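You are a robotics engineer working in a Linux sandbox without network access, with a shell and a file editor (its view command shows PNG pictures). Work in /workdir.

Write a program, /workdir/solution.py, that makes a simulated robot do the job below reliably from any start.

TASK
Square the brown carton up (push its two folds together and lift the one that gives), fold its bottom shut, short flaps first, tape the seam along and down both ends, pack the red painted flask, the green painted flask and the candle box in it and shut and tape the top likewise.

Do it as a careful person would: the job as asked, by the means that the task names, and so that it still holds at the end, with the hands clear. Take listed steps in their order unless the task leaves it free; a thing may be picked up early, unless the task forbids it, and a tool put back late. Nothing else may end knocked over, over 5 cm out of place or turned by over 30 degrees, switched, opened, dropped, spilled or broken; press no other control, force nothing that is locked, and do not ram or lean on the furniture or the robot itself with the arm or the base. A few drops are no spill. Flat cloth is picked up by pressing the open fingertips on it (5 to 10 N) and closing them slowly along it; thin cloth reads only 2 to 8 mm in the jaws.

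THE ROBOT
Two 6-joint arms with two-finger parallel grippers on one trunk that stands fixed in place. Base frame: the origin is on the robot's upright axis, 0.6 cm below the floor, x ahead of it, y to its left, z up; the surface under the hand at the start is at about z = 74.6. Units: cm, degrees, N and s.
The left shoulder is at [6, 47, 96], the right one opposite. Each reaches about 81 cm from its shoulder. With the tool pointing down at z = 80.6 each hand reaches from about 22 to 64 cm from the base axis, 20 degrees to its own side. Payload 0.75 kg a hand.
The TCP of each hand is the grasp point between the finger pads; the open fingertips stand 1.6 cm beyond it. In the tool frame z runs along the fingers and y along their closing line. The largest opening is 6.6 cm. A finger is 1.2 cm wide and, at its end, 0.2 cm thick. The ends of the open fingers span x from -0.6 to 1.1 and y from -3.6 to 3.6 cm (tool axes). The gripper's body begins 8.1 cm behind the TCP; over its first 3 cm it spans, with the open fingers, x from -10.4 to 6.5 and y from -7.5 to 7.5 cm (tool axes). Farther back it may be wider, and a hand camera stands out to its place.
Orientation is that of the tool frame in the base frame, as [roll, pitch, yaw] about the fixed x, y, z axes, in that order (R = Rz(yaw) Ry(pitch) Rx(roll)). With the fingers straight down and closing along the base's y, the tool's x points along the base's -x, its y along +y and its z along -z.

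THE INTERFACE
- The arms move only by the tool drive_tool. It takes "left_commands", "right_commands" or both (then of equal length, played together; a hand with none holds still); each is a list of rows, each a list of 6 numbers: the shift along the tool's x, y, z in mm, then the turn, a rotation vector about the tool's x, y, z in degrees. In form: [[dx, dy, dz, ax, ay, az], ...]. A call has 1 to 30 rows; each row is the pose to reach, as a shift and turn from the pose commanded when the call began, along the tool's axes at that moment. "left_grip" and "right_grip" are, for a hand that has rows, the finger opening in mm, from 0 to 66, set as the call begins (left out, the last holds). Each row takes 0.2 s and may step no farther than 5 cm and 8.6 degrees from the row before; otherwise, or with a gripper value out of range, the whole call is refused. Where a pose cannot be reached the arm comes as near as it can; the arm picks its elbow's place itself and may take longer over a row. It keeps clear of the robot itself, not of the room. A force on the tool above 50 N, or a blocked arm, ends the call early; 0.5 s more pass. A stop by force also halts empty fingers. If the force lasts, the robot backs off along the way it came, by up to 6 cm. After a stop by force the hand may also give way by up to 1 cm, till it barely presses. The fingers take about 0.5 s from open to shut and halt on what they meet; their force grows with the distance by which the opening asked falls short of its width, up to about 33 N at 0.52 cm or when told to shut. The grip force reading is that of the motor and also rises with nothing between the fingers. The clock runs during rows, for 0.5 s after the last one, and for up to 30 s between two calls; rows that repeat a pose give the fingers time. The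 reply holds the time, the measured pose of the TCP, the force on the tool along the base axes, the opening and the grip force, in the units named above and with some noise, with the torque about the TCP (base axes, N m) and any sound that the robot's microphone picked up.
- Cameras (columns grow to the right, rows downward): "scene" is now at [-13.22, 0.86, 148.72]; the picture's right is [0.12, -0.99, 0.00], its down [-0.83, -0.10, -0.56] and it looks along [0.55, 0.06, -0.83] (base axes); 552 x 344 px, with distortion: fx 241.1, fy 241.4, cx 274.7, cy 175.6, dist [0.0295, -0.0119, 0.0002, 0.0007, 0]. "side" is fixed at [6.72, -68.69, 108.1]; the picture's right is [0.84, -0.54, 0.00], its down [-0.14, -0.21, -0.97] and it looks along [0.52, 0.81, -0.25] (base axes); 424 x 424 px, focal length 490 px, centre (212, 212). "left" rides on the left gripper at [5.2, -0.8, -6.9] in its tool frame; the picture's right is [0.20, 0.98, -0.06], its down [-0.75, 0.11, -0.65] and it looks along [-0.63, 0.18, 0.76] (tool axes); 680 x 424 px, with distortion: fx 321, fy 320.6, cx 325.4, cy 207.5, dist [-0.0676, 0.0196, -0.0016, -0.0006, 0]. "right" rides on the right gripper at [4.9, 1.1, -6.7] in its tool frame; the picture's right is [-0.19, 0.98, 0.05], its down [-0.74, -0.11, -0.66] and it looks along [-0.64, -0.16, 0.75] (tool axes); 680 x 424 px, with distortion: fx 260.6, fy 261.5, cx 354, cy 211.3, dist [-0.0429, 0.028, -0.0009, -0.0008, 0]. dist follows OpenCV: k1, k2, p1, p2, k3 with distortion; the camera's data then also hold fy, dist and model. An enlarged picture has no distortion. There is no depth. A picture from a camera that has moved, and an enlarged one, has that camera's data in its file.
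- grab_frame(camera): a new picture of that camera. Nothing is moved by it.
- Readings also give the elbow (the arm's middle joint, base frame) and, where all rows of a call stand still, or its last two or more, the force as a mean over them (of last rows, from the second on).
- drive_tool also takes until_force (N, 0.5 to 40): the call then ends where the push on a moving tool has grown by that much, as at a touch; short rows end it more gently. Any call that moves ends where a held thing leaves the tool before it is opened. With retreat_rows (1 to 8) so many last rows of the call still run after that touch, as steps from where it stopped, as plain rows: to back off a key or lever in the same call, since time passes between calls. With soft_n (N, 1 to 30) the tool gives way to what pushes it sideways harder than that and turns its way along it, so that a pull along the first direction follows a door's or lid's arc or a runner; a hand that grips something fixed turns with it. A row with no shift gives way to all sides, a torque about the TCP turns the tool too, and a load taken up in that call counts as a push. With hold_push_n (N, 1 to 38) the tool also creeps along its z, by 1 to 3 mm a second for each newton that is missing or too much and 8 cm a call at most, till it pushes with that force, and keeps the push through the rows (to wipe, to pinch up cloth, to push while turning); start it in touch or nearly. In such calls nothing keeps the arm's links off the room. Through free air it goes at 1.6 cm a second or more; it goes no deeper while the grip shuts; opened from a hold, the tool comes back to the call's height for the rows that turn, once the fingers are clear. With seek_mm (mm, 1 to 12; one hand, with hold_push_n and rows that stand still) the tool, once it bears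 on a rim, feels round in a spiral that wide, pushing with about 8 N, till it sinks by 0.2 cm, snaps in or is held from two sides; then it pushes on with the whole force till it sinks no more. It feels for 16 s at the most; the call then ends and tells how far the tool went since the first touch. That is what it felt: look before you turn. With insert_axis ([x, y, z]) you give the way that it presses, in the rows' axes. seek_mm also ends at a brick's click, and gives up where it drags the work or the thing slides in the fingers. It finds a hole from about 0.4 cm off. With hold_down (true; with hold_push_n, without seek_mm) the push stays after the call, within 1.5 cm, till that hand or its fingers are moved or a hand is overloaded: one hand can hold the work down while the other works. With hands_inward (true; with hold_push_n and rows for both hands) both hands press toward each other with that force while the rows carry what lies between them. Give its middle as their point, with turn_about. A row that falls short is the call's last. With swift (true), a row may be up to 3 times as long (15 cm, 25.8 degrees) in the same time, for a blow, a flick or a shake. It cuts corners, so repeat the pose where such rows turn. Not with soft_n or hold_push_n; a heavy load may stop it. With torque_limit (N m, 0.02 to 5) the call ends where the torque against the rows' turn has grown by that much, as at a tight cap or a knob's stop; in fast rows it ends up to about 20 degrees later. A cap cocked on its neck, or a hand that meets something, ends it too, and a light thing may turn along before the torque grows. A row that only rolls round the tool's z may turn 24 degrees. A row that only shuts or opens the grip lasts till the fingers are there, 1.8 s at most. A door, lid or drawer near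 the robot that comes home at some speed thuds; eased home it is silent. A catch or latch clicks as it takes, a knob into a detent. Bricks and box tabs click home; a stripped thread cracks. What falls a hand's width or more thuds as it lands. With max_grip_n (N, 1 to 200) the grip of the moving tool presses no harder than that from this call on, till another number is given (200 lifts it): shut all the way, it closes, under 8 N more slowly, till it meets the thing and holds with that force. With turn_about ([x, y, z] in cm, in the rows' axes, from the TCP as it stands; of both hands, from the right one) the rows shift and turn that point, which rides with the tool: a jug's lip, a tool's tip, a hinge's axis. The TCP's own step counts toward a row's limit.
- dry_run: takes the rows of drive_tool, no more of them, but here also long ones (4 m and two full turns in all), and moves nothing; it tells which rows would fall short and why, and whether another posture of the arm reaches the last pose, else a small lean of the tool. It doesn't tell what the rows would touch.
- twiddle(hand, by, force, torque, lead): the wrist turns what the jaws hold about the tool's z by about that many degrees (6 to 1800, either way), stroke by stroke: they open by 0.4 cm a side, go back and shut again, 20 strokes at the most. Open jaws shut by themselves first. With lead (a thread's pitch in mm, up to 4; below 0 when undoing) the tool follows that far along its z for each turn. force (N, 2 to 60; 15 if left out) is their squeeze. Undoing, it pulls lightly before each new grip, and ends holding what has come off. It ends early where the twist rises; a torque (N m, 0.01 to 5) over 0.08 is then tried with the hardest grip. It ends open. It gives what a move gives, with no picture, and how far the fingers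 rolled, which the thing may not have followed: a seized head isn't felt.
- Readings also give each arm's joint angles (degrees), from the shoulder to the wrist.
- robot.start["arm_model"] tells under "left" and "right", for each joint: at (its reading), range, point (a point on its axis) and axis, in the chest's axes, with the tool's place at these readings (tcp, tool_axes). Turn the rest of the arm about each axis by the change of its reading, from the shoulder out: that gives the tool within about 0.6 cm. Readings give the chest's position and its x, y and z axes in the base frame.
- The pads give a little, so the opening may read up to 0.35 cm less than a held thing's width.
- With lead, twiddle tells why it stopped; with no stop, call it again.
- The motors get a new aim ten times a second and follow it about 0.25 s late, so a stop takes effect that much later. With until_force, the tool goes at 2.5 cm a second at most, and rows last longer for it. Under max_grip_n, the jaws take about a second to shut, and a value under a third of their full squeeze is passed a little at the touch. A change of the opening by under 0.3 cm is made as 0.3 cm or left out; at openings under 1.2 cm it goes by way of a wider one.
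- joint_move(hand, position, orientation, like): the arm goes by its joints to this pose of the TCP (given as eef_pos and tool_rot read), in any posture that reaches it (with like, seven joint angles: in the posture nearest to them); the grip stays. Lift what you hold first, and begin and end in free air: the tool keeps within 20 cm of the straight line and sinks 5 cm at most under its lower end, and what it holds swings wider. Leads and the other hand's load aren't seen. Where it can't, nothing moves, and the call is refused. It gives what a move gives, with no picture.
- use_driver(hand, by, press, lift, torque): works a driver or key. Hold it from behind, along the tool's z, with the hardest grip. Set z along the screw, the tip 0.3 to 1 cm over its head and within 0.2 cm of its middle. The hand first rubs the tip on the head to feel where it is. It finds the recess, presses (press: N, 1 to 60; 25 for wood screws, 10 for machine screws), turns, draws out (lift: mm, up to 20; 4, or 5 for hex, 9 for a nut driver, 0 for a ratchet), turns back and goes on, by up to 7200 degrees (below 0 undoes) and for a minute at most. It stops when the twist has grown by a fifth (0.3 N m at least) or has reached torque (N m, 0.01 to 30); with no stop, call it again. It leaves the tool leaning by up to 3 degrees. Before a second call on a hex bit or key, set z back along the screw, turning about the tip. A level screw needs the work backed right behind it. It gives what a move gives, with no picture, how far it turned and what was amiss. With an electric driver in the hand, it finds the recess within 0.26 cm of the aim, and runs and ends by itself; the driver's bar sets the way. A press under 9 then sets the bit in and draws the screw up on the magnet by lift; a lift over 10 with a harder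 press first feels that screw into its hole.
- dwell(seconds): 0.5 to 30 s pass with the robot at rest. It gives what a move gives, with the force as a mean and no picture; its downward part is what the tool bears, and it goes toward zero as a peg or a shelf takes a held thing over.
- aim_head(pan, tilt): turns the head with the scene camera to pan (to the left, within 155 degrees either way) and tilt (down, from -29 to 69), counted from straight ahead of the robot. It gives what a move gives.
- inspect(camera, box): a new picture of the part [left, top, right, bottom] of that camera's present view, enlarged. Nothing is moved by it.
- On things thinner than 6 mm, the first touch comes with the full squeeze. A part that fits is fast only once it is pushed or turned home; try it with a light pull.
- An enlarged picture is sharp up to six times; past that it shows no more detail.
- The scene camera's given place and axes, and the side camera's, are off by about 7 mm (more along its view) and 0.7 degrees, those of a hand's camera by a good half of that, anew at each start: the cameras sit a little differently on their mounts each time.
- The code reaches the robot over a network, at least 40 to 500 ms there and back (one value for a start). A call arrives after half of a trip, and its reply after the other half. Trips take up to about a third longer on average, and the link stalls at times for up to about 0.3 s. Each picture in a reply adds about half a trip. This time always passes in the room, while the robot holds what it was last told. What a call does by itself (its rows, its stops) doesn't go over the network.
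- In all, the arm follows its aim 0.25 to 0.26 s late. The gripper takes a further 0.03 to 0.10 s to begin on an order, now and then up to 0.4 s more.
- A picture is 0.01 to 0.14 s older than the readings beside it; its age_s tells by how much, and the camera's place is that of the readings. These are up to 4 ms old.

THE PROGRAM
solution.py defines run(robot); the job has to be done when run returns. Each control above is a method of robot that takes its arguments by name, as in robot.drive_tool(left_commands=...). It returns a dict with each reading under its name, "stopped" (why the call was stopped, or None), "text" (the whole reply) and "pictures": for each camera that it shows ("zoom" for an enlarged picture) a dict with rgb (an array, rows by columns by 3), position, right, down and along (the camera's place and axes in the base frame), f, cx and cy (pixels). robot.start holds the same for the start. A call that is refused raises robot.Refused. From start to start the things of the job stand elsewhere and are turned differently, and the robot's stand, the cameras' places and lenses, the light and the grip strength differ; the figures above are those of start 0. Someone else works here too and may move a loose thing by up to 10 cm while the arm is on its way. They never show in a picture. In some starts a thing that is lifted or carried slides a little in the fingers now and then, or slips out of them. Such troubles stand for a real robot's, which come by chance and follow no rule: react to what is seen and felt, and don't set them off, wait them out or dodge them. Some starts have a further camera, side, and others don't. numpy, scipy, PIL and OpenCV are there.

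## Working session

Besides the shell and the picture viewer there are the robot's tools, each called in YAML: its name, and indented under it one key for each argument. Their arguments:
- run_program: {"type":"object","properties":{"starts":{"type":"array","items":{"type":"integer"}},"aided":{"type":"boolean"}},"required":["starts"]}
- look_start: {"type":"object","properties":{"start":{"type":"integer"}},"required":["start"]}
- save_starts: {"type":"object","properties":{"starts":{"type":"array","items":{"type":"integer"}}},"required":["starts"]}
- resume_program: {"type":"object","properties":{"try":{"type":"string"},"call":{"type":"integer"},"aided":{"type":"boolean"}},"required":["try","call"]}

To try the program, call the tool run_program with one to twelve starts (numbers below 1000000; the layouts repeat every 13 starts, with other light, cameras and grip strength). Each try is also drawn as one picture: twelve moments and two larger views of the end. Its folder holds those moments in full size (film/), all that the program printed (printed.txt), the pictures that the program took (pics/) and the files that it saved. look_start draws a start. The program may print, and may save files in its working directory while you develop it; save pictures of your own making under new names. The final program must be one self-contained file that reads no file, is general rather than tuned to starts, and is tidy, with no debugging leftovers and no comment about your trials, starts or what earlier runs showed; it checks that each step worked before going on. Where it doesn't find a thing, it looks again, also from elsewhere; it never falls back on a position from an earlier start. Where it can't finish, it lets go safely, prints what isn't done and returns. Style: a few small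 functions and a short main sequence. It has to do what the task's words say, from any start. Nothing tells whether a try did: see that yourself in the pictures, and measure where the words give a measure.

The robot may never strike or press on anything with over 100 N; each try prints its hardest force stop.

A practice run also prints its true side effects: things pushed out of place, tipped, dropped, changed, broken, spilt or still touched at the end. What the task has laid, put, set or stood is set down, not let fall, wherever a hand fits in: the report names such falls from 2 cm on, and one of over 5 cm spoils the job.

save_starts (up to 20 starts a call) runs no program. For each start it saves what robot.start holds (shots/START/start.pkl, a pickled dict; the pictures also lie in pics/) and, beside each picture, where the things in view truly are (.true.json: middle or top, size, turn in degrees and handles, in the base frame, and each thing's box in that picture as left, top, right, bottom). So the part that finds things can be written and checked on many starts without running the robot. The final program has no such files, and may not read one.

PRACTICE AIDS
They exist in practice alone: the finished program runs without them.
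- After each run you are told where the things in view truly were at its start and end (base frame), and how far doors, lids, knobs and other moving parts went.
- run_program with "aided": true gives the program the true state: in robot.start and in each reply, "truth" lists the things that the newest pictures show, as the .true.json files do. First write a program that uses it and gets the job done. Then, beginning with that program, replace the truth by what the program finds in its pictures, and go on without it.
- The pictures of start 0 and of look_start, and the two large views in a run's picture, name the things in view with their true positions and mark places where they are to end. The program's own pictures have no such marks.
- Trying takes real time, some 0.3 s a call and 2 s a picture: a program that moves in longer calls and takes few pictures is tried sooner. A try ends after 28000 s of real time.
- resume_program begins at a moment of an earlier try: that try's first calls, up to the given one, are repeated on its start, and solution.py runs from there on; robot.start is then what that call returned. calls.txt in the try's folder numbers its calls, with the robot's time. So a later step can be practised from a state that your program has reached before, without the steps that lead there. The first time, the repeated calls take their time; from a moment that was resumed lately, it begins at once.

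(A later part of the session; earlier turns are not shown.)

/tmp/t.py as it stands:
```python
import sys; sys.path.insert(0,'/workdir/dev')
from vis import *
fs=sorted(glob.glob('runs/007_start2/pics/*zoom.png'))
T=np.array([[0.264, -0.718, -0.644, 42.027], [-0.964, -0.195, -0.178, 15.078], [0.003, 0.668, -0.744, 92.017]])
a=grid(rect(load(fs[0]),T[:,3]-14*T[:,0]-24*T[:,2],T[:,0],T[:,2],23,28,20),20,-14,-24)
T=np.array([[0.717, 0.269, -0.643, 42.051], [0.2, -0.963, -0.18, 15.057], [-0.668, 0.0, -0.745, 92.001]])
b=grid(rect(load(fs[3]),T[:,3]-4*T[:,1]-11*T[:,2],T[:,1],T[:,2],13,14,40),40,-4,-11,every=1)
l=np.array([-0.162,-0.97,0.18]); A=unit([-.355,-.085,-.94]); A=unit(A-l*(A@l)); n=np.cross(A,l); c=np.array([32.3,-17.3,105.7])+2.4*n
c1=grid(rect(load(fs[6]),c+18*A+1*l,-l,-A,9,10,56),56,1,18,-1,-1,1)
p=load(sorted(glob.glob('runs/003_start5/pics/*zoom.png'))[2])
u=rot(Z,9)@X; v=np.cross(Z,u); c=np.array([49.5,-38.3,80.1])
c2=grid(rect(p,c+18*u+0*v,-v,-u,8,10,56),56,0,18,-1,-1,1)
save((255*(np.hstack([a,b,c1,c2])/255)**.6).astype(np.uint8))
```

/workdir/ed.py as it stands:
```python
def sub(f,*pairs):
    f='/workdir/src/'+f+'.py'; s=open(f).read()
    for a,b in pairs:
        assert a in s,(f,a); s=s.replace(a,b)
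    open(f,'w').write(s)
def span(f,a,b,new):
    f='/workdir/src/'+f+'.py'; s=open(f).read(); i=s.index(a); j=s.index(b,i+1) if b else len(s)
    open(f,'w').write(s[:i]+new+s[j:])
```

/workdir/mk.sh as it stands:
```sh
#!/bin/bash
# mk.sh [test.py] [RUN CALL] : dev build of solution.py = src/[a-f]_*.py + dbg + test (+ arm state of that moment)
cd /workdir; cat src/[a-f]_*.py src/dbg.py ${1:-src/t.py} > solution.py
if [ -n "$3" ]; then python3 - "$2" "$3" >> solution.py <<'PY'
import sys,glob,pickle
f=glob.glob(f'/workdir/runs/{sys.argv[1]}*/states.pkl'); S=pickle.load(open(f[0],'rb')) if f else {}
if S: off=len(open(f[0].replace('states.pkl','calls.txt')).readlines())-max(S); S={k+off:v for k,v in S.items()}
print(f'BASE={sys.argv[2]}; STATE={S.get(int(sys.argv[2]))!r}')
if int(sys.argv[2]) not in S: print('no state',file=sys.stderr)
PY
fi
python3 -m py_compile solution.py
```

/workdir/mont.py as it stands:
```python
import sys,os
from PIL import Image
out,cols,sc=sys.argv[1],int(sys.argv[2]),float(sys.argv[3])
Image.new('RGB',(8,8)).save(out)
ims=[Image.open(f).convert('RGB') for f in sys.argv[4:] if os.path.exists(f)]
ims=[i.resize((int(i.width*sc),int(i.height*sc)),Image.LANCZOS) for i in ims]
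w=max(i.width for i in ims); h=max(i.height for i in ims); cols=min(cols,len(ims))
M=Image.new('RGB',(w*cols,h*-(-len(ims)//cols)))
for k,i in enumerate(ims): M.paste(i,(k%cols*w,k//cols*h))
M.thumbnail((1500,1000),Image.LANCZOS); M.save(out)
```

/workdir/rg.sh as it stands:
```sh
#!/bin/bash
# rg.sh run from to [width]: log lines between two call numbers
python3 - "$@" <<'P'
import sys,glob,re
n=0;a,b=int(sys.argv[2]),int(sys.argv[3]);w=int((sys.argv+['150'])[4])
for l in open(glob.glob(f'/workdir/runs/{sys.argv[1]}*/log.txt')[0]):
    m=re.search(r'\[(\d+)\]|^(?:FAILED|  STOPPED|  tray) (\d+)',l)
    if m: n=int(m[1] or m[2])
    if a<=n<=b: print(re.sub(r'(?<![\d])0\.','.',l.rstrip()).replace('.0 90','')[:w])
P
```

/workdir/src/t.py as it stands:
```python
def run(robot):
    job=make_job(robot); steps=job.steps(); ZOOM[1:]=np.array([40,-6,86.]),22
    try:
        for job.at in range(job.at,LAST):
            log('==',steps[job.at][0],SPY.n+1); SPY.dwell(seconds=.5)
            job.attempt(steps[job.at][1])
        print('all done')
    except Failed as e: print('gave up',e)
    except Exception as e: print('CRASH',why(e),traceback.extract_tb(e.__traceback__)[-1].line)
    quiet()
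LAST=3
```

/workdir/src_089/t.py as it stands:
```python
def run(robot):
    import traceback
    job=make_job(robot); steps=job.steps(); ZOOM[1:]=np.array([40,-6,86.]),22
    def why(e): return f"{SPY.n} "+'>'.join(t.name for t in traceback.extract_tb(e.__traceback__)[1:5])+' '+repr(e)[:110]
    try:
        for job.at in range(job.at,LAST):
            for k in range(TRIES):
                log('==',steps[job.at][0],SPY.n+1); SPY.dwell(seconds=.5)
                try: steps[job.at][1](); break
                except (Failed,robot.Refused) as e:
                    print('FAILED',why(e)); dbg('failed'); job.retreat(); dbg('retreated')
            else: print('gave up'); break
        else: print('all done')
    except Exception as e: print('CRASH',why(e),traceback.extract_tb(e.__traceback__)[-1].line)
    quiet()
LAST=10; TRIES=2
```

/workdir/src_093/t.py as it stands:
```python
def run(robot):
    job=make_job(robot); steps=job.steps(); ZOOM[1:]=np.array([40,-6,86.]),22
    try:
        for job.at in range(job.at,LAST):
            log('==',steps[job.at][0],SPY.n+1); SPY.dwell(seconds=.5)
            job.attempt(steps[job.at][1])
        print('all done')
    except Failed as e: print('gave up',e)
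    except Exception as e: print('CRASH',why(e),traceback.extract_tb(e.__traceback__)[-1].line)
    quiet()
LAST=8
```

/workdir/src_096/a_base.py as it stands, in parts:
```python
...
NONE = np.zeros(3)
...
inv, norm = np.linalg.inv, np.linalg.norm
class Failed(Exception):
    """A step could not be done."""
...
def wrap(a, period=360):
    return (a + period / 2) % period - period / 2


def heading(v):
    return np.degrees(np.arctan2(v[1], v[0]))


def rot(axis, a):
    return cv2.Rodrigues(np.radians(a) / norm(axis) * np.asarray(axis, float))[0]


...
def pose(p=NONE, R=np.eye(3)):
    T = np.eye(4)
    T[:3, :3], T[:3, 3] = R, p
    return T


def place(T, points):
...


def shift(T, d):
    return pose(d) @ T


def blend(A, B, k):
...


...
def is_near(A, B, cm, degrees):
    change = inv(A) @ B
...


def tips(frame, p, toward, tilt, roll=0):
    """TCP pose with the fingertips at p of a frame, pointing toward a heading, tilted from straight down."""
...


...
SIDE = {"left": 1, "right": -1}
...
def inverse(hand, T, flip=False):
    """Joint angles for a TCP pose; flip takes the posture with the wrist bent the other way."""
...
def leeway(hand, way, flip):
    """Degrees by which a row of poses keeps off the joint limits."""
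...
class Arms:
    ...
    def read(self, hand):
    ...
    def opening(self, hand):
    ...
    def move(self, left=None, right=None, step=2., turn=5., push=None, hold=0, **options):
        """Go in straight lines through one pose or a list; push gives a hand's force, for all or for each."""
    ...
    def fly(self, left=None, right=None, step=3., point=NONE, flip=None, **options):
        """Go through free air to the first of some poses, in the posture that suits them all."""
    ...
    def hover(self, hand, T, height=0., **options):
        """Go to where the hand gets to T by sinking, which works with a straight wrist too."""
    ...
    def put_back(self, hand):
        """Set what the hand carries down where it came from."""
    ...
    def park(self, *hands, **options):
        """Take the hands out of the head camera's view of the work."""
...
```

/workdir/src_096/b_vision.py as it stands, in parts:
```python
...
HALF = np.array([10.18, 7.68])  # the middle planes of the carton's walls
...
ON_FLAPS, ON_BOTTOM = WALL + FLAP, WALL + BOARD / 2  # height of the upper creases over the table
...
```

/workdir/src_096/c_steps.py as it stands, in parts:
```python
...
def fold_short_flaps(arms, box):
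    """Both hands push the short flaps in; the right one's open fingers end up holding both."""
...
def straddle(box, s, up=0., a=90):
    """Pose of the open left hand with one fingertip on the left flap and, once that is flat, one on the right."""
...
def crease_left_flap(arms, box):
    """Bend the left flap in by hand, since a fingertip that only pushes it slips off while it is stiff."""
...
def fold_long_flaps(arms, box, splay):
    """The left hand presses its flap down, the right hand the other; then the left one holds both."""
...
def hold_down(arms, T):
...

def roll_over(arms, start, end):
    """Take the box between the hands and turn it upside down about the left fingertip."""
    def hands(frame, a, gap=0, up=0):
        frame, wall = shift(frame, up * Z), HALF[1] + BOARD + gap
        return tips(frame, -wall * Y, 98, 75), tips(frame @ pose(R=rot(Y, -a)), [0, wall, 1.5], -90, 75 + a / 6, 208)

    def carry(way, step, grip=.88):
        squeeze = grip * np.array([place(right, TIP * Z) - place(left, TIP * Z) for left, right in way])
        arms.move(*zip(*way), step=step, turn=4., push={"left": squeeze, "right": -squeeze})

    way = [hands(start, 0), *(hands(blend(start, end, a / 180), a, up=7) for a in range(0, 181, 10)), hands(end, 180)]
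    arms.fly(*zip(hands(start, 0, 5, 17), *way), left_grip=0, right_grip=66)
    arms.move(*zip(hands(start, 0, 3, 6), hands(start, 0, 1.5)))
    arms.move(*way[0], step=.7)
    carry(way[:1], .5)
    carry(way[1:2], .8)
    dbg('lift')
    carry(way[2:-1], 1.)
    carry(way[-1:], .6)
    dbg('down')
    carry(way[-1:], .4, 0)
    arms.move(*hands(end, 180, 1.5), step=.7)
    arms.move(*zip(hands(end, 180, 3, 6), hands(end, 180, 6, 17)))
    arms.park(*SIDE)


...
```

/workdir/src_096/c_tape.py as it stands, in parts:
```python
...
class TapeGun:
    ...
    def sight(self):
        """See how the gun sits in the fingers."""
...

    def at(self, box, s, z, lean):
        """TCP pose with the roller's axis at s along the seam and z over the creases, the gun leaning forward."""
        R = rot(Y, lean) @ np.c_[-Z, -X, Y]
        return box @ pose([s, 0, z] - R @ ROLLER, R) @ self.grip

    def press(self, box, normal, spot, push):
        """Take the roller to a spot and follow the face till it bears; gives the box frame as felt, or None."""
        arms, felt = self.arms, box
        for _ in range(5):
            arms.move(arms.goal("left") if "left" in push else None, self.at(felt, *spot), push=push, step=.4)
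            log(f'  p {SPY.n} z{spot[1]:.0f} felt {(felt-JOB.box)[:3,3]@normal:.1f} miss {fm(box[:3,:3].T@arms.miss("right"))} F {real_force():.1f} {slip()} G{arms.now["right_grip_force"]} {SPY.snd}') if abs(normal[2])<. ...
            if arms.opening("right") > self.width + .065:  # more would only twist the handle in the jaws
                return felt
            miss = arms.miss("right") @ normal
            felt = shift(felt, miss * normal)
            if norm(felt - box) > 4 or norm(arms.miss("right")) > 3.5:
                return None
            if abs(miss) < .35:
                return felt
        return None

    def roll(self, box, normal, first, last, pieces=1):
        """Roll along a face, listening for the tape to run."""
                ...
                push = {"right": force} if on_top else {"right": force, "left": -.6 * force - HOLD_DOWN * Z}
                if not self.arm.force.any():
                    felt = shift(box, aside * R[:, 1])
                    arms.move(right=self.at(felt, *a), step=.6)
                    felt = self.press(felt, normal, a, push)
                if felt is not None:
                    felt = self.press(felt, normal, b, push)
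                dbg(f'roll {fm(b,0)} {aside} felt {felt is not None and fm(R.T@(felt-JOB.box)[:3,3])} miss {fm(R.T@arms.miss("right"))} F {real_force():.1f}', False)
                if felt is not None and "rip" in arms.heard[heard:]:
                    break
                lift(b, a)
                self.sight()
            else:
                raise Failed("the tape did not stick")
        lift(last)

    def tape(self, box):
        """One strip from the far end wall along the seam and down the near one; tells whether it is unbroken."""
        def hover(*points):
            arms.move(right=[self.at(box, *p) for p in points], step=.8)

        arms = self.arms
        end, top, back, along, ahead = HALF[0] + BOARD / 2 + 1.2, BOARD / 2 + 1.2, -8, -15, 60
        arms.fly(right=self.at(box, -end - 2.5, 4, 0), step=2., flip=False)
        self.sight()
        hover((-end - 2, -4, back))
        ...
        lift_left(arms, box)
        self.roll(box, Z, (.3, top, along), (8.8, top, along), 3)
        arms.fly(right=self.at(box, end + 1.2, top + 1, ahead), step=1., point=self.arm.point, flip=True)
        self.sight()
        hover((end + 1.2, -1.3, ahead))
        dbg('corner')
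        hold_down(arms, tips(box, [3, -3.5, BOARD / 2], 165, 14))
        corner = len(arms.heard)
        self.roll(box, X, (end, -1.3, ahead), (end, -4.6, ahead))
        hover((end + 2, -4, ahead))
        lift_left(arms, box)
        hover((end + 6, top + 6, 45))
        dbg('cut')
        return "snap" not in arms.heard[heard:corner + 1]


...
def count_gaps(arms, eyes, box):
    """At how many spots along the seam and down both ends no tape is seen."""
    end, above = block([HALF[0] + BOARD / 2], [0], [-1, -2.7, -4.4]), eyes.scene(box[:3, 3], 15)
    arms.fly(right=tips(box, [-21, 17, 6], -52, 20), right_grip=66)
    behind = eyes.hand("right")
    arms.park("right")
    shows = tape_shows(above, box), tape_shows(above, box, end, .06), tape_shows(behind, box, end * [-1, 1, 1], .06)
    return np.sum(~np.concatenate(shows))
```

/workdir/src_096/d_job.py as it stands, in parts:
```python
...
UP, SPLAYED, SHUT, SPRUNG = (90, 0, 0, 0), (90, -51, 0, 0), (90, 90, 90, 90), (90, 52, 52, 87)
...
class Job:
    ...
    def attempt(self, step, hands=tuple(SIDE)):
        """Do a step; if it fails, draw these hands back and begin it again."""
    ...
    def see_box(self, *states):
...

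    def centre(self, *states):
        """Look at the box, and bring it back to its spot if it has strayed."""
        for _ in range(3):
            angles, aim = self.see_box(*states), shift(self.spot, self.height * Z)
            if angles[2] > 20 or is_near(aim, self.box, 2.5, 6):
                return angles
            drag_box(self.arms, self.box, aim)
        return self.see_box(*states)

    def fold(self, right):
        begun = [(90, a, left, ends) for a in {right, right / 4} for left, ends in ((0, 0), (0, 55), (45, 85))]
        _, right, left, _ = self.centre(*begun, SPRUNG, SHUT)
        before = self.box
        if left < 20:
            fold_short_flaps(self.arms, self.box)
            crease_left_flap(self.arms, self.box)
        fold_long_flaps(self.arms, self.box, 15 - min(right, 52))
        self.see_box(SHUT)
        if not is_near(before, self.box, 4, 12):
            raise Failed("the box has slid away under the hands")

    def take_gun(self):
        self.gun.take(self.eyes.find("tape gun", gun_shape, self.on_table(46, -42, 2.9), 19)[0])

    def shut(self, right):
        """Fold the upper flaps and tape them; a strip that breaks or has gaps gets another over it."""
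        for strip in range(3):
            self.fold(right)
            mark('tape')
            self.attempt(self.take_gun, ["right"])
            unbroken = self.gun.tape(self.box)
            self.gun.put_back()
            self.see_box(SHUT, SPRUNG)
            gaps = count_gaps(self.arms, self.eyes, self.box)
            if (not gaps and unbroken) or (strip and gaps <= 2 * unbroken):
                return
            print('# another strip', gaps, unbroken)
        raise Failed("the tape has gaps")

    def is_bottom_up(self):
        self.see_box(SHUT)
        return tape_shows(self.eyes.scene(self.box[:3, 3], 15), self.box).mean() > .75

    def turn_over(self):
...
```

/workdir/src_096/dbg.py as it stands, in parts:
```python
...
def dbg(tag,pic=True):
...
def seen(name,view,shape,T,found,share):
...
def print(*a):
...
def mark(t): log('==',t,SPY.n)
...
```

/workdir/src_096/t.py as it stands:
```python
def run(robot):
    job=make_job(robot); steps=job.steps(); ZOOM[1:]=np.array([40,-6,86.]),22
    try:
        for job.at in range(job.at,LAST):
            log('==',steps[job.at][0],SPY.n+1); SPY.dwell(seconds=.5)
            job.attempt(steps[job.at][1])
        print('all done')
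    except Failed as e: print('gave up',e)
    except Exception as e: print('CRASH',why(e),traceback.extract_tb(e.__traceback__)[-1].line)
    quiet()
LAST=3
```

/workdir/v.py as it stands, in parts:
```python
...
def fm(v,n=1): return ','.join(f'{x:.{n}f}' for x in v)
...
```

```bash
cd /workdir && cat > /tmp/e1.py <<'EOF'
exec(open('/workdir/ed.py').read())
sub('c_tape',
('''    def at(self, box, s, z, lean):''','''    def is_pried(self):
        """Whether the handle twists the jaws apart, so that pushing harder would be of no use."""
        return self.arms.opening("right") > self.width + .065

    def at(self, box, s, z, lean):'''),
('''            if arms.opening("right") > self.width + .065:  # more would only twist the handle in the jaws
''','''            if self.is_pried():
'''),
('''                if felt is not None and "rip" in arms.heard[heard:]:
''','''                if felt is not None and ("rip" in arms.heard[heard:] or (self.is_pried() and not on_top)):
'''),
('''            else:
                raise Failed("the tape did not stick")
''','''            else:
                if on_top:
                    raise Failed("the tape did not stick")
'''),
('''    def tape(self, box):
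        """One strip from the far end wall along the seam and down the near one; tells whether it is unbroken."""''',
'''    def tape(self, box, far_end):
        """One strip up the far end if asked, along the seam and down the near end; tells whether it is unbroken."""'''),
('''        self.sight()
        hover((-end - 2, -4, back))
        self.roll(box, -X, (-end, -4, back), (-end, -.5, back))
''','''        self.sight()
        if far_end:
            hover((-end - 2, -4, back))
            self.roll(box, -X, (-end, -4, back), (-end, -.5, back))
'''),
('''        self.sight()
        hover((end + 1.2, -1.3, ahead))
''','''        hover((end + 1.2, -1.6, ahead))
'''),
('''(end, -1.3, ahead), (end, -4.6, ahead))''','''(end, -1.6, ahead), (end, -5.1, ahead))'''),
('''    """At how many spots along the seam and down both ends no tape is seen."""''','''    """At how many spots no tape is seen: along the seam, down the near end and down the far end."""'''),
('''    return np.sum(~np.concatenate(shows))''','''    return [np.sum(~spots) for spots in shows]'''))
sub('c_steps',
('''def roll_over(arms, start, end):''','''def spin(arms, box, goal):
    """Turn the shut box on the table, with a fingertip of each hand at opposite corners."""
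    out, size = max((X, Y, -X, -Y), key=lambda v: blend(box, goal, .5)[1, :3] @ v), np.r_[HALF, 0]
    aside = np.sign(heading((inv(box) @ goal)[:3, 0])) * np.cross(Z, out)

    def hands(k, gap=0., z=-3):
        frame, p = shift(blend(box, goal, k), z * Z), out * (size + .5 + gap) + aside * (size - 1.8)
        return tips(np.eye(4), place(frame, p), -60, 43), tips(np.eye(4), place(frame, -p), 85, 43)

    arms.fly(*zip(hands(0, 2, 5), hands(1)), left_grip=0, right_grip=0)
    arms.move(*hands(0, 1.5), step=1.)
    arms.move(*zip(*map(hands, np.linspace(0, 1, 10))), step=.6)
    dbg('spun')
    arms.move(*zip(hands(1, 2), hands(1, 2, 8)), step=1.)
    arms.park(*SIDE)


def roll_over(arms, start, end):'''))
span('d_job','    def centre(self','    def take_gun','''    def centre(self, *states):
        """Look at the box, and bring it back to its spot if it has strayed."""
        for _ in range(4):
            angles, aim = self.see_box(*states), shift(self.spot, self.height * Z)
            if 20 < angles[2] < 80 or is_near(aim, self.box, 2.5, 6):
                return angles
            turn = wrap(heading((inv(self.box) @ aim)[:3, 0]) + 60) - 60
            if turn < -110:
                aim = aim @ pose(R=rot(Z, -turn / 2))
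            (drag_box if angles[2] < 50 else spin)(self.arms, self.box, aim)
            self.box = aim
        return self.see_box(*states)

    def fold(self, right):
        """Fold the upper flaps as far as they aren't yet; the left hand then holds them."""
        begun = [(90, a, left, ends) for a in {right, right / 4} for left, ends in ((0, 0), (0, 55), (45, 85))]
        _, right, left, _ = self.centre(*begun, SPRUNG, SHUT)
        before = self.box
        if left < 20:
            fold_short_flaps(self.arms, self.box)
            crease_left_flap(self.arms, self.box)
        if min(left, right) < 80:
            fold_long_flaps(self.arms, self.box, 15 - min(right, 52))
        else:
            hold_down(self.arms, straddle(self.box, 7))
        self.see_box(SHUT)
        if not is_near(before, self.box, 4, 12):
            raise Failed("the box has slid away under the hands")

''')
span('d_job','    def shut(self','    def is_bottom_up','''    def shut(self, right):
        """Fold the upper flaps and tape them; a strip that breaks or has gaps gets another over it."""
        far = 1
        for strip in range(4):
            self.fold(right)
            mark('tape')
            self.attempt(self.take_gun, ["right"])
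            unbroken = self.gun.tape(self.box, far > 0)
            self.gun.put_back()
            self.see_box(SHUT, SPRUNG)
            top, near, far = count_gaps(self.arms, self.eyes, self.box)
            if (unbroken or strip) and top + near + far <= strip // 2:
                return
            print('# another strip', top, near, far, unbroken)
            if far > near:  # the gun presses better on the near end, so the box is to be turned round
                self.box, far = self.box @ pose(R=rot(Z, 180)), near
        raise Failed("the tape has gaps")

''')
EOF
python3 /tmp/e1.py && cat > /tmp/r1.py <<'EOF'
exec(open('/workdir/v.py').read())
for zt in 73,74.9:
  for h in ON_FLAPS,ON_BOTTOM:
    for y,a0,a1 in (-4,146,56),(-4,60,-34),(-4,130,146),(-4,160,146):
        box=pose([41,y,zt+h],rot(Z,a0)); goal=pose([41,y,zt+h],rot(Z,a1))
        out, size = max((X, Y, -X, -Y), key=lambda v: blend(box, goal, .5)[1, :3] @ v), np.r_[HALF, 0]
        aside = np.sign(heading((inv(box) @ goal)[:3, 0])) * np.cross(Z, out)
        def hands(k, gap=0., z=-3):
            frame, p = shift(blend(box, goal, k), z * Z), out * (size + .5 + gap) + aside * (size - 1.8)
            return tips(np.eye(4), place(frame, p), -60, 43), tips(np.eye(4), place(frame, -p), 85, 43)
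        W=[hands(0,2,5),hands(0,1.5),*map(hands,np.linspace(0,1,10)),hands(1,2),hands(1,2,8)]
        s=f'{zt} {h:.0f} {a0}'
        for i,hd in enumerate(SIDE):
            Q=np.array([inverse(hd,w[i]) for w in W]); s+=f' | {hd[0]} lee {leeway(hd,[w[i] for w in W],False):.0f} q2 {Q[:,2].min():.0f} q4 {Q[:,4].min():.0f} {Q[:,4].max():.0f} q3 {Q[:,3].min():.0f} {Q[:,3].max():.0f}'
        if zt==73: print(s)
EOF
python3 /tmp/r1.py
```

```text
73 17 146 | l lee 31 q2 68 q4 6 42 q3 18 71 | r lee 42 q2 91 q4 27 56 q3 46 77
73 17 60 | l lee 26 q2 57 q4 9 45 q3 19 67 | r lee 46 q2 98 q4 24 54 q3 43 76
73 17 130 | l lee 49 q2 104 q4 10 27 q3 25 65 | r lee 48 q2 104 q4 40 55 q3 47 64
73 17 160 | l lee 26 q2 57 q4 26 45 q3 19 32 | r lee 51 q2 116 q4 24 36 q3 43 76
73 9 146 | l lee 15 q2 76 q4 6 31 q3 29 154 | r lee 33 q2 96 q4 27 48 q3 54 105
73 9 60 | l lee 18 q2 65 q4 9 34 q3 24 138 | r lee 36 q2 103 q4 24 46 q3 57 106
73 9 130 | l lee 37 q2 109 q4 11 16 q3 44 127 | r lee 38 q2 109 q4 36 47 q3 56 80
73 9 160 | l lee 18 q2 65 q4 19 34 q3 24 46 | r lee 39 q2 122 q4 24 28 q3 62 106
```

```bash
cd /workdir && cat > /tmp/r1.py <<'EOF'
exec(open('/workdir/v.py').read())
res=[]
for hd0 in -45,-60,-75,-90:
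 for t0,t1 in (20,45),(25,45),(30,45),(25,50),(30,55),(35,35),(40,40):
  m=np.full(3,999.)
  for zt in 73,74.9:
   for h in ON_FLAPS,ON_BOTTOM:
    for y,a0,a1 in (-4,146,56),(-4,60,-34),(-4,130,146),(-4,160,146):
        box=pose([41,y,zt+h],rot(Z,a0)); goal=pose([41,y,zt+h],rot(Z,a1))
        out, size = max((X, Y, -X, -Y), key=lambda v: blend(box, goal, .5)[1, :3] @ v), np.r_[HALF, 0]
        aside = np.sign(heading((inv(box) @ goal)[:3, 0])) * np.cross(Z, out)
        def hands(k, gap=0., z=-3):
            frame, p = shift(blend(box, goal, k), z * Z), out * (size + .5 + gap) + aside * (size - 1.8)
            p=place(frame,p)
            return tips(np.eye(4), p, hd0, np.interp(p[0],[38,53],[t0,t1]))
        W=[hands(0,2,5),hands(0,1.5),*map(hands,np.linspace(0,1,10)),hands(1,2),hands(1,2,8)]
        Q=np.array([inverse('left',w) for w in W]); m=np.minimum(m,[leeway('left',W,False),Q[:,2].min(),Q[:,4].min()])
  print(hd0,t0,t1,fm(m,0),end=' | ')
 print()
EOF
python3 /tmp/r1.py
```

```text
-45 20 45 20,60,7 | -45 25 45 20,60,7 | -45 30 45 20,60,7 | -45 25 50 20,67,1 | -45 30 55 -99,73,1 | -45 35 35 17,40,6 | -45 40 40 19,51,1 | 
-60 20 45 19,57,19 | -60 25 45 19,57,18 | -60 30 45 19,57,12 | -60 25 50 19,64,15 | -60 30 55 19,70,12 | -60 35 35 14,36,5 | -60 40 40 18,48,6 | 
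-75 20 45 15,47,30 | -75 25 45 15,47,24 | -75 30 45 15,47,19 | -75 25 50 16,55,24 | -75 30 55 16,61,19 | -75 35 35 -9,13,17 | -75 40 40 14,37,18 | 
-90 20 45 -2,20,36 | -90 25 45 -2,20,32 | -90 30 45 -2,20,29 | -90 25 50 9,35,32 | -90 30 55 8,43,29 | -90 35 35 -9,13,29 | -90 40 40 -9,13,30 | 
```

```bash
cd /workdir && cat > /tmp/e1.py <<'EOF'
exec(open('/workdir/ed.py').read())
sub('c_steps',
('''        frame, p = shift(blend(box, goal, k), z * Z), out * (size + .5 + gap) + aside * (size - 1.8)
        return tips(np.eye(4), place(frame, p), -60, 43), tips(np.eye(4), place(frame, -p), 85, 43)
''','''        corner = out * (size + .5 + gap) + aside * (size - 1.8)
        left, right = place(blend(box, goal, k), [corner, -corner]) + z * Z
        return tips(pose(left), NONE, -65, np.interp(left[0], [38, 53], [27, 50])), tips(pose(right), NONE, 85, 40)
'''))
EOF
python3 /tmp/e1.py && ./rg.sh 096_start106 205 226 140 && ./mk.sh src/t.py 096_start106 203 && sed -n 195,224p runs/096_start106/calls.txt | cut -c1-80
```

```text
straddle [208] C 45.3,1.5,87.1 144 t0,0,0,2 l-.0,.0,-.0 r-.2,.2,.2
# box [212] 40.7,-4.8,91.7 145 (93,90,92,90) s.85
== tape 212
# tape gun [214] 46.9,-42.0,77.9 -9 () s.94
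# confirm .0,.0 .74
# gun -.0,.0,.1,.1,8.4,-.0 .97,.71 [222] 56.7,-15.2,110.2 53 () s.97
  p 225 z-4 felt .0 miss 1.0,-.1,.1 F 4.4 slip .1,-.1,-.4 2 g2.26 G20.7
  p 226 z-0 felt .0 miss 1.4,-.1,.1 F 4.0 slip .1,.0,-.3 4 g2.28 G21.5
roll -12,-0,-8 0 felt .0,.0,.0 miss 1.4,-.1,.1 F 4.0 [226] l-.1,.0,-.1 r-1.1,.9,.1 slip .1,.0,-.3 4 g2.28
195 399.6 s drive_tool
196 399.6 s inspect
197 401.4 s drive_tool
198 403.8 s drive_tool
199 405.3 s drive_tool
200 411.7 s drive_tool
201 412.4 s drive_tool
202 412.5 s inspect
203 415.9 s drive_tool
204 422.5 s drive_tool
205 424.6 s drive_tool
206 428.8 s drive_tool
207 429.8 s drive_tool
208 429.8 s inspect
209 433.4 s drive_tool
210 438.2 s drive_tool
211 438.3 s inspect
212 439.0 s inspect
213 439.4 s inspect
214 440.1 s inspect
215 444.1 s drive_tool
216 444.1 s inspect
217 447.0 s drive_tool
218 448.6 s drive_tool
219 450.4 s drive_tool
220 453.5 s drive_tool
221 459.0 s drive_tool
222 459.0 s inspect
223 462.0 s drive_tool
224 463.3 s drive_tool
```

```bash
cd /workdir && sed -i 's/^LAST=3/LAST=8/' src/t.py && ./mk.sh src/t.py
```

```text
(no output)
```

run_program:
  starts: [106,109]
  aided: true

```text
start 106: the program ran to its end; ended at 1848 s after 868 calls; force stops 0; side effects: none; picture: runs/100_start106/film.png
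truly, at the start (base frame, cm): brown carton middle [45.2, -2.2, 75.1], turned -90.0 degrees; red painted flask middle [49.3, 22.9, 77.1], turned 73.0 degrees; brown carton inside top [41.2, -2.1, 82.8], turned -90.0 degrees; green painted flask middle [41.1, 27.8, 77.1], turned -84.0 degrees; candle box middle [57.5, 23.0, 77.0], turned -122.0 degrees; brown carton back bottom flap middle [36.7, -17.1, 76.0], turned to 0.0 degrees (shut 90.0, open 0.0); brown carton front bottom flap middle [36.8, -2.1, 75.1], turned to 0.0 degrees (shut 90.0, open 0.0); brown carton left bottom flap middle [37.2, 0.4, 75.8], turned to 0.0 degrees (shut 90.0, open 0.0); brown carton back wall middle [45.1, -17.1, 76.0], turned to 178.0 degrees (shut 90.0, open 0.0); brown carton left wall middle [45.2, 0.4, 75.8], turned to 2.0 degrees (shut 90.0, open 0.0); brown carton back top flap middle [53.5, -17.2, 76.0], turned to 0.0 degrees (shut 90.0, open 0.0); brown carton left top flap middle [53.2, 0.3, 75.8], turned to 0.0 degrees (shut 90.0, open 0.0); brown carton front top flap middle [53.6, -2.2, 75.1], turned to 0.0 degrees (shut 90.0, open 0.0); order tray middle [49.0, 24.3, 75.8], turned -99.0 degrees; red tape gun middle [47.0, -41.7, 77.8], turned -9.0 degrees
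truly, at the end (base frame, cm): brown carton middle [46.3, 3.3, 79.7], turned -29.0 degrees; red painted flask middle [37.5, -1.0, 77.2], turned -109.0 degrees; brown carton inside top [42.6, -3.5, 75.7], turned -29.0 degrees; green painted flask middle [43.8, -4.1, 77.1], turned -112.0 degrees; candle box middle [40.5, -3.2, 80.2], turned -119.0 degrees; order tray middle [49.3, 24.4, 75.8], turned -99.0 degrees
truly, parts that move: brown carton back bottom flap turns from 90 (shut) to 0 (open) degrees: 0 at the start, -1.8 to 90.3 on the way, 90 at the end; brown carton front bottom flap turns from 90 (shut) to 0 (open) degrees: 0 at the start, -1 to 90.5 on the way, 90 at the end; brown carton left bottom flap turns from 90 (shut) to 0 (open) degrees: 0 at the start, 0 to 95.3 on the way, 89.7 at the end; brown carton back wall turns from 90 (shut) to 0 (open) degrees: 178 at the start, 45 to 178 on the way, 92.3 at the end; brown carton left wall turns from 90 (shut) to 0 (open) degrees: 2 at the start, 2 to 135 on the way, 87.7 at the end; brown carton back top flap turns from 90 (shut) to 0 (open) degrees: 0 at the start, -0.6 to 90.5 on the way, 90.2 at the end; brown carton left top flap turns from 90 (shut) to 0 (open) degrees: 0 at the start, 0 to 95.5 on the way, 90 at the end; brown carton front top flap turns from 90 (shut) to 0 (open) degrees: 0 at the start, -99.2 to 90.3 on the way, 90.3 at the end
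# another strip 0 0 3 True
# another strip 0 1 0 True
# another strip 0 0 3 True
# another strip 0 1 0 True
all done

start 109: the program ran to its end; ended at 848 s after 397 calls; force stops 0; side effects: none; picture: runs/100_start109/film.png
truly, at the start (base frame, cm): brown carton middle [47.4, 0.3, 75.0], turned -85.0 degrees; red painted flask middle [43.1, 28.6, 76.9], turned 75.0 degrees; brown carton inside top [43.5, 0.0, 82.7], turned -85.0 degrees; green painted flask middle [51.6, 26.0, 76.9], turned 78.0 degrees; candle box middle [60.5, 27.0, 76.8], turned -13.0 degrees; brown carton back bottom flap middle [40.5, -15.4, 75.9], turned to 0.0 degrees (shut 90.0, open 0.0); brown carton right bottom flap middle [41.1, -17.8, 75.3], turned to -0.0 degrees (shut 90.0, open 0.0); brown carton front bottom flap middle [39.1, -0.4, 75.0], turned to 0.0 degrees (shut 90.0, open 0.0); brown carton left bottom flap middle [39.2, 2.1, 75.7], turned to 0.0 degrees (shut 90.0, open 0.0); brown carton back wall middle [48.8, -14.6, 75.9], turned to 178.0 degrees (shut 90.0, open 0.0); order tray middle [52.5, 26.0, 75.7], turned -92.0 degrees; brown carton right wall middle [49.1, -17.1, 75.3], turned to 2.0 degrees (shut 90.0, open 0.0); brown carton left wall middle [47.2, 2.8, 75.7], turned to 2.0 degrees (shut 90.0, open 0.0); brown carton back top flap middle [57.2, -13.8, 75.9], turned to 0.0 degrees (shut 90.0, open 0.0); brown carton left top flap middle [55.1, 3.6, 75.7], turned to 0.0 degrees (shut 90.0, open 0.0); brown carton front top flap middle [55.8, 1.1, 75.0], turned to 0.0 degrees (shut 90.0, open 0.0)
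truly, at the end (base frame, cm): brown carton middle [45.8, 3.5, 79.6], turned -35.0 degrees; red painted flask middle [46.7, -6.2, 77.1], turned 62.0 degrees; brown carton inside top [41.4, -2.8, 75.6], turned -35.0 degrees; green painted flask middle [52.9, 25.1, 78.2], turned 74.0 degrees; candle box middle [63.0, 26.0, 76.8], turned -12.0 degrees; brown carton left top flap middle [33.3, 2.9, 87.6], turned to 0.0 degrees (shut 90.0, open 0.0); order tray middle [54.8, 24.9, 75.7], turned -91.0 degrees; brown carton front top flap middle [45.8, 3.5, 88.0], turned to -0.1 degrees (shut 90.0, open 0.0)
truly, parts that move: brown carton back bottom flap turns from 90 (shut) to 0 (open) degrees: 0 at the start, -3.9 to 90.3 on the way, 90.2 at the end; brown carton right bottom flap turns from 90 (shut) to 0 (open) degrees: -0 at the start, -0.1 to 107.3 on the way, 89.8 at the end; brown carton front bottom flap turns from 90 (shut) to 0 (open) degrees: 0 at the start, 0 to 90.4 on the way, 90.2 at the end; brown carton left bottom flap turns from 90 (shut) to 0 (open) degrees: 0 at the start, 0 to 94.9 on the way, 89.8 at the end; brown carton back wall turns from 90 (shut) to 0 (open) degrees: 178 at the start, 45 to 178 on the way, 92.6 at the end; brown carton right wall turns from 90 (shut) to 0 (open) degrees: 2 at the start, 2 to 135 on the way, 87.4 at the end; brown carton left wall turns from 90 (shut) to 0 (open) degrees: 2 at the start, 2 to 135 on the way, 87.4 at the end; brown carton back top flap turns from 90 (shut) to 0 (open) degrees: 0 at the start, -99.9 to 4.4 on the way, -51.5 at the end
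FAILED 326 pack>pick>pick_item the fingers missed it
FAILED 346 pack>pick>see_item>find the green flask is not to be seen
FAILED 366 pack>pick>see_item>find the green flask is not to be seen
FAILED 386 pack>pick>see_item>find the green flask is not to be seen
gave up the green flask is not to be seen
```

```bash
cd /workdir && grep -v "^roll\|^# gun\|^sq\|^short\|^long\|^reseat\|^left flap\|^both\|^straddle" runs/100_start106/log.txt | sed -n '/== tape/,/== turn/p' | cut -c1-130 | head -70
```

```text
== tape 212
# tape gun [214] 47.0,-42.0,77.9 -9 () s0.94
# confirm 0.0,0.0 0.70
  p 225 z-4 felt 0.0 miss 1.0,-0.2,0.1 F 4.3 slip 0.0,-0.1,-0.3 2 g2.26 G20.9 
  p 226 z-0 felt 0.0 miss 1.2,-0.2,0.1 F 3.8 slip 0.2,-0.0,-0.3 3 g2.28 G21.1 
corner [247] C 45.5,1.6,87.1 144.0 90 l-0.1,0.1,0.0 r-0.1,0.2,0.2 slip -0.1,-0.2,-0.1 -0 g2.21 
  p 251 z-2 felt 0.0 miss 0.2,-0.2,-0.1 F -5.6 slip -0.1,-0.3,-0.1 -0 g2.21 G21.0  rip
  p 252 z-5 felt 0.2 miss -0.1,-0.0,0.4 F -4.9 slip -0.1,-0.3,0.0 -0 g2.21 G21.3  rip rip
cut [258] l-0.2,0.1,0.1 r0.0,0.1,0.1 slip 0.1,-0.1,-0.1 -0 g2.21  snap
# box [268] 40.9,-4.8,91.7 145 (93,90,92,90) s0.84
# tape .48,.49,.47,.48,.49,.48,.49,.49,.49,.50 [272] 40.9,-4.8,91.7 145 (90,90,90,90) s0.00
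# tape .40,.36,.38 [272] 40.9,-4.8,91.7 145 (90,90,90,90) s0.00
# tape -.00,.02,.01 [272] 40.9,-4.8,91.7 145 (90,90,90,90) s0.00
# another strip 0 0 3 True
# box [274] 40.9,-4.8,91.7 -35 (93,92,90,90) s0.84
spun [279] C 46.5,-7.3,87.1 61.0 90 l0.6,0.3,0.2 r0.1,-0.0,-0.2  
# box [283] 40.1,-3.7,91.7 -120 (91,93,90,90) s0.83
spun [288] C 36.1,-10.1,87.1 -32.0 90 t0,0,0,1 l0.3,0.3,-0.1 
# box [292] 40.6,-4.1,91.7 148 (93,90,92,90) s0.87
# box [296] 40.6,-4.1,91.7 148 (93,90,86,90) s0.81
== tape 296
# tape gun [298] 47.4,-42.1,77.9 -8 () s0.96
# confirm 0.0,0.0 0.74
corner [326] C 36.0,-10.1,87.1 -32.0 90 r0.1,0.1,0.2 slip -0.1,-0.2,-0.2 -2 g2.18 
  p 330 z-2 felt 0.0 miss -1.0,-0.1,0.2 F -3.5 slip 0.1,-0.6,-0.1 -7 g2.3 G21.0  rip
  p 331 z-5 felt 0.0 miss -1.3,0.0,0.8 F -3.5 slip 0.3,-0.7,-0.0 -8 g2.35 G21.0  rip
cut [337] l-0.2,0.0,0.1 r0.0,0.2,0.2 slip 0.2,-0.7,-0.1 -8 g2.35  snap
# box [347] 40.5,-4.1,91.7 148 (93,90,92,90) s0.80
# tape .49,.47,.48,.49,.48,.48,.49,.48,.48,.50 [351] 40.5,-4.1,91.7 148 (90,90,90,90) s0.00
# tape .49,.49,-.00 [351] 40.5,-4.1,91.7 148 (90,90,90,90) s0.00
# tape .24,.20,.20 [351] 40.5,-4.1,91.7 148 (90,90,90,90) s0.00
# another strip 0 1 0 True
# box [353] 40.5,-4.1,91.7 148 (93,90,91,90) s0.81
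# box [357] 40.6,-4.1,91.7 148 (93,90,89,90) s0.73
== tape 357
# tape gun [359] 48.1,-42.5,77.9 -11 () s0.92
# confirm 0.0,0.0 0.67
corner [387] C 36.0,-10.1,87.1 -32.0 90 r0.1,0.1,0.4 slip -0.0,-0.3,-0.2 -2 g2.18  rip
  p 391 z-2 felt 0.0 miss -1.2,-0.1,0.4 F -3.4 slip 0.1,-0.7,-0.1 -7 g2.33 G21.1 
  p 392 z-5 felt 0.0 miss -1.4,0.1,0.8 F -3.4 slip 0.1,-0.8,-0.0 -9 g2.35 G21.2 
cut [398] C 36.0,-10.2,87.1 -32.0 90 l-0.2,0.1,0.0 r-0.0,0.2,0.1 slip 0.2,-0.7,-0.0 -8 g2.35  snap
# box [408] 40.5,-4.2,91.7 148 (93,90,92,90) s0.74
# tape .49,.47,.48,.49,.48,.48,.48,.48,.48,.51 [412] 40.5,-4.2,91.7 148 (90,90,90,90) s0.00
# tape .48,.48,.00 [412] 40.5,-4.2,91.7 148 (90,90,90,90) s0.00
# tape .24,.21,.21 [412] 40.5,-4.2,91.7 148 (90,90,90,90) s0.00
== turn it over 413
== tape 617
# tape gun [619] 48.9,-42.9,77.9 -12 () s0.91
# confirm 0.0,0.0 0.63
  p 630 z-4 felt 0.0 miss 1.3,-0.4,0.1 F 3.5 slip 0.1,-0.0,-0.3 3 g2.28 G20.7 
  p 631 z-0 felt 0.0 miss 1.6,-0.2,0.0 F 3.6 slip 0.1,0.0,-0.4 4 g2.28 G21.2 
corner [652] r0.1,0.2,0.3 slip -0.2,-0.2,-0.2 0 g2.21 
  p 656 z-2 felt 0.0 miss 0.3,-0.1,-0.1 F -5.9 slip -0.2,-0.3,-0.1 -0 g2.21 G21.0  rip
  p 657 z-5 felt 0.3 miss -0.1,0.2,0.4 F -5.3 slip -0.2,-0.3,-0.1 -0 g2.21 G21.3  rip rip, rip, snap, rip
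cut [663] l-0.2,0.0,-0.1 r0.0,0.2,-0.1 slip -0.1,-0.2,-0.1 -0 g2.21  snap
# box [673] 41.3,-2.8,84.3 145 (89,89,90,90) s0.89
# tape .48,.47,.48,.48,.47,.49,.49,.49,.49,.50 [677] 41.3,-2.8,84.3 145 (90,90,90,90) s0.00
# tape .32,.30,.17 [677] 41.3,-2.8,84.3 145 (90,90,90,90) s0.00
# tape .00,-.02,.01 [677] 41.3,-2.8,84.3 145 (90,90,90,90) s0.00
# another strip 0 0 3 True
# box [679] 41.3,-2.8,84.3 -35 (89,90,89,90) s0.86
spun [684] C 40.7,-5.0,79.7 78.0 90 l1.1,1.0,-0.1 r0.1,0.0,-0.2  
# box [688] 48.5,-6.7,84.3 -103 (87,94,90,90) s0.86
spun [693] C 39.8,-5.8,79.7 60.0 90 l2.5,2.4,-0.3 r0.2,0.2,-0.2 
# box [697] 46.5,-10.5,84.3 -122 (87,93,90,90) s0.90
spun [702] C 46.2,3.3,79.7 -28.0 90 l1.0,0.8,0.1 r0.4,-0.2,-0.2 
# box [706] 42.9,-4.0,84.3 152 (88,86,90,90) s0.80
spun [710] C 46.3,3.3,79.7 -29.0 90 l0.7,0.9,-0.5 r0.1,-0.0,-0.3 
# box [714] 43.0,-3.9,84.3 152 (88,89,90,90) s0.81
# box [718] 43.0,-3.9,84.3 151 (89,90,90,90) s0.73
```

```bash
cd /workdir && ./rg.sh 100_start109 245 348 190 | grep -v "^# box\|^# inside\|^# area\|items"
```

```text
# tape -.01,.01,-.00,-.04,-.02,-.02,.17,.17,.19,.16 [250] 41.1,-2.8,91.7 144 (90,90,90,90) s.00
== pack the red flask 251
splayed [261] C 45.4,3.4,79.6 -35 t0,0,-1,-100 l-.1,-.4,-.2 r-.2,-.1,-.4
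== pick 267
# red flask [272] 43.1,28.3,77.2 73 (-.01) s.53
# green flask [274] 51.6,25.5,77.2 77 (-.01) s.42
# candle box [276] 60.4,26.5,77.0 -14 (-.01) s1.00
# gaps 3.4 9.0
# confirm .0,.0 .36
  tray 282 c 60.1,27.0,76.8 -13 t0; g 51.3,26.0,76.9 78 t0; o 52.1,26.0,75.7 -92 t0; r 42.2,28.9,76.9 81 t0; miss .1,.1,.0
# first grip 5.59
lifted 5.61 in 1.5,-.6,1.0 tilt 1 low 5.1 [289] C 45.7,3.6,79.6 -35 t0,0,0,-52 l.0,-.1,-.3 r-.1,.1,.1
  tray 290 c 59.4,27.0,76.8 -14 t0; g 50.5,26.0,76.9 78 t0; o 51.3,26.0,75.7 -92 t0; r 41.5,28.9,81.8 82 t1; miss .0,-.1,-.3
above in 1.9,-.3,1.2 tilt 45 low 19.6 [294] l-.0,-.1,-.2 r-.2,.1,.1
half in [296] l.0,.1,-.2
down [298] C 45.7,3.5,79.6 -35 l.1,-.1,.5
out [302] C 45.8,3.5,79.6 -35 l-.1,-.1,-.2
== pack the green flask 307
== pick 309
# green flask [314] 50.4,25.6,77.2 77 (-.01) s.49
# candle box [316] 59.2,26.5,77.0 -14 (-.01) s1.00
# gaps 1.0 6.6
# confirm -.0,.0 .50
  tray 322 c 59.0,27.1,76.8 -14 t0; g 50.2,26.1,76.9 77 t0; o 51.0,26.1,75.7 -92 t0; r 46.7,-6.2,77.1 62 t0; miss .7,-.1,1.3
# first grip .0
FAILED 326 pack>pick>pick_item the fingers missed it
failed [327] l-.1,-.2,-.3 r-.4,.1,.3
== pick 336
# green flask [341] 53.9,26.0,77.2 73 (.04) s.19
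# green flask [343] 53.9,26.0,77.2 73 (.04) s.20
# green flask [346] 43.0,10.1,77.2 -88 (.01) s.00
FAILED 346 pack>pick>see_item>find the green flask is not to be seen
failed [347] l.1,-.1,.2 r.0,.1,.0
```

```bash
cd /workdir && for d in runs/09[0-4]* runs/096* runs/100*; do [ -f $d/log.txt ] && grep -q "# gaps" $d/log.txt && { n=${d##*start}; echo "${d#runs/} L$((n%13)) $(grep -h "# gaps\|# first grip\|FAILED.*pick" $d/log.txt | sed 's/# gaps//; s/# first grip/g/; s/FAILED.*/F/' | tr '\n' '|')"; }; done | sort -k2,2V | cut -c1-150; ls runs/100_start109/ | grep "d03[1-4]"; grep "# gun" runs/100_start106/log.txt | cut -c1-50 | head -6
```

```text
094_start26 L0  1.9 8.1|g 6.16| 1.3 7.5|g 6.12| 9.0 9.0|g 4.45|
100_start106 L2  1.6 3.0|g 5.69| 9.0 9.0|g 5.69| 9.0 9.0|g 4.42|
093_start18 L5  3.3 9.0| 0.9 6.5| 9.0 9.0|
100_start109 L5  3.4 9.0|g 5.59| 1.0 6.6|g 0.0|F|F|F|F|
093_start20 L7  1.7 7.5| 1.5 7.2| 9.0 9.0|
094_start20 L7  1.7 7.5|g 5.43| 1.3 7.0|g 5.75| 9.0 9.0|g 4.7|
094_start21 L8  2.1 8.4|g 6.16| 2.1 8.2|g 5.85| 9.0 9.0|g 4.16|
091_start22 L9  1.0 1.5| 1.5 2.1| 1.7 2.2| 1.8 2.2| 2.1 2.2|
092_start22 L9  1.0 1.5| 1.5 3.1| 9.0 9.0|
093_start23 L10  3.3 8.9| 1.6 7.1|F|
094_start23 L10  3.3 8.9|g 5.21| 3.1 8.7|g 5.32| 9.0 9.0|g 4.62|
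094_start24 L11  1.8 2.6| 1.8 3.2|g 5.61| 9.0 9.0|g 5.21| 9.0 9.0|g 4.65|
093_start25 L12  3.4 8.9| 2.4 7.8| 9.0 9.0|
094_start25 L12  3.4 8.9|g 5.49| 2.4 7.8|g 5.24| 9.0 9.0|g 4.33|
d0311s.jpg
d0314s.jpg
d0316s.jpg
d0322t.jpg
d0327.jpg
d0336s.jpg
d0338s.jpg
d0341s.jpg
d0343s.jpg
d0346s.jpg
d0347.jpg
# gun 0.0,-0.0,0.2,0.1,8.6,-0.0 0.97,0.70 [222] 57
# gun -0.1,-0.0,0.0,-0.1,1.1,0.0 1.00,0.74 [229] 5
# gun -0.1,-0.0,0.0,0.1,7.9,-0.0 0.97,0.68 [306] 5
# gun -0.0,-0.0,-0.0,0.0,-0.1,0.0 1.00,0.68 [308] 
# gun -0.1,-0.0,0.1,0.1,7.9,-0.0 1.00,0.70 [367] 5
# gun 0.0,-0.0,-0.0,0.1,-0.0,0.0 1.00,0.70 [369] 5
```

```bash
cd /workdir && python3 mont.py /tmp/a.png 2 0.8 runs/100_start109/d0282t.jpg runs/100_start109/d0314s.jpg runs/100_start109/d0322t.jpg runs/100_start109/d0343s.jpg
```

```text
(no output)
```

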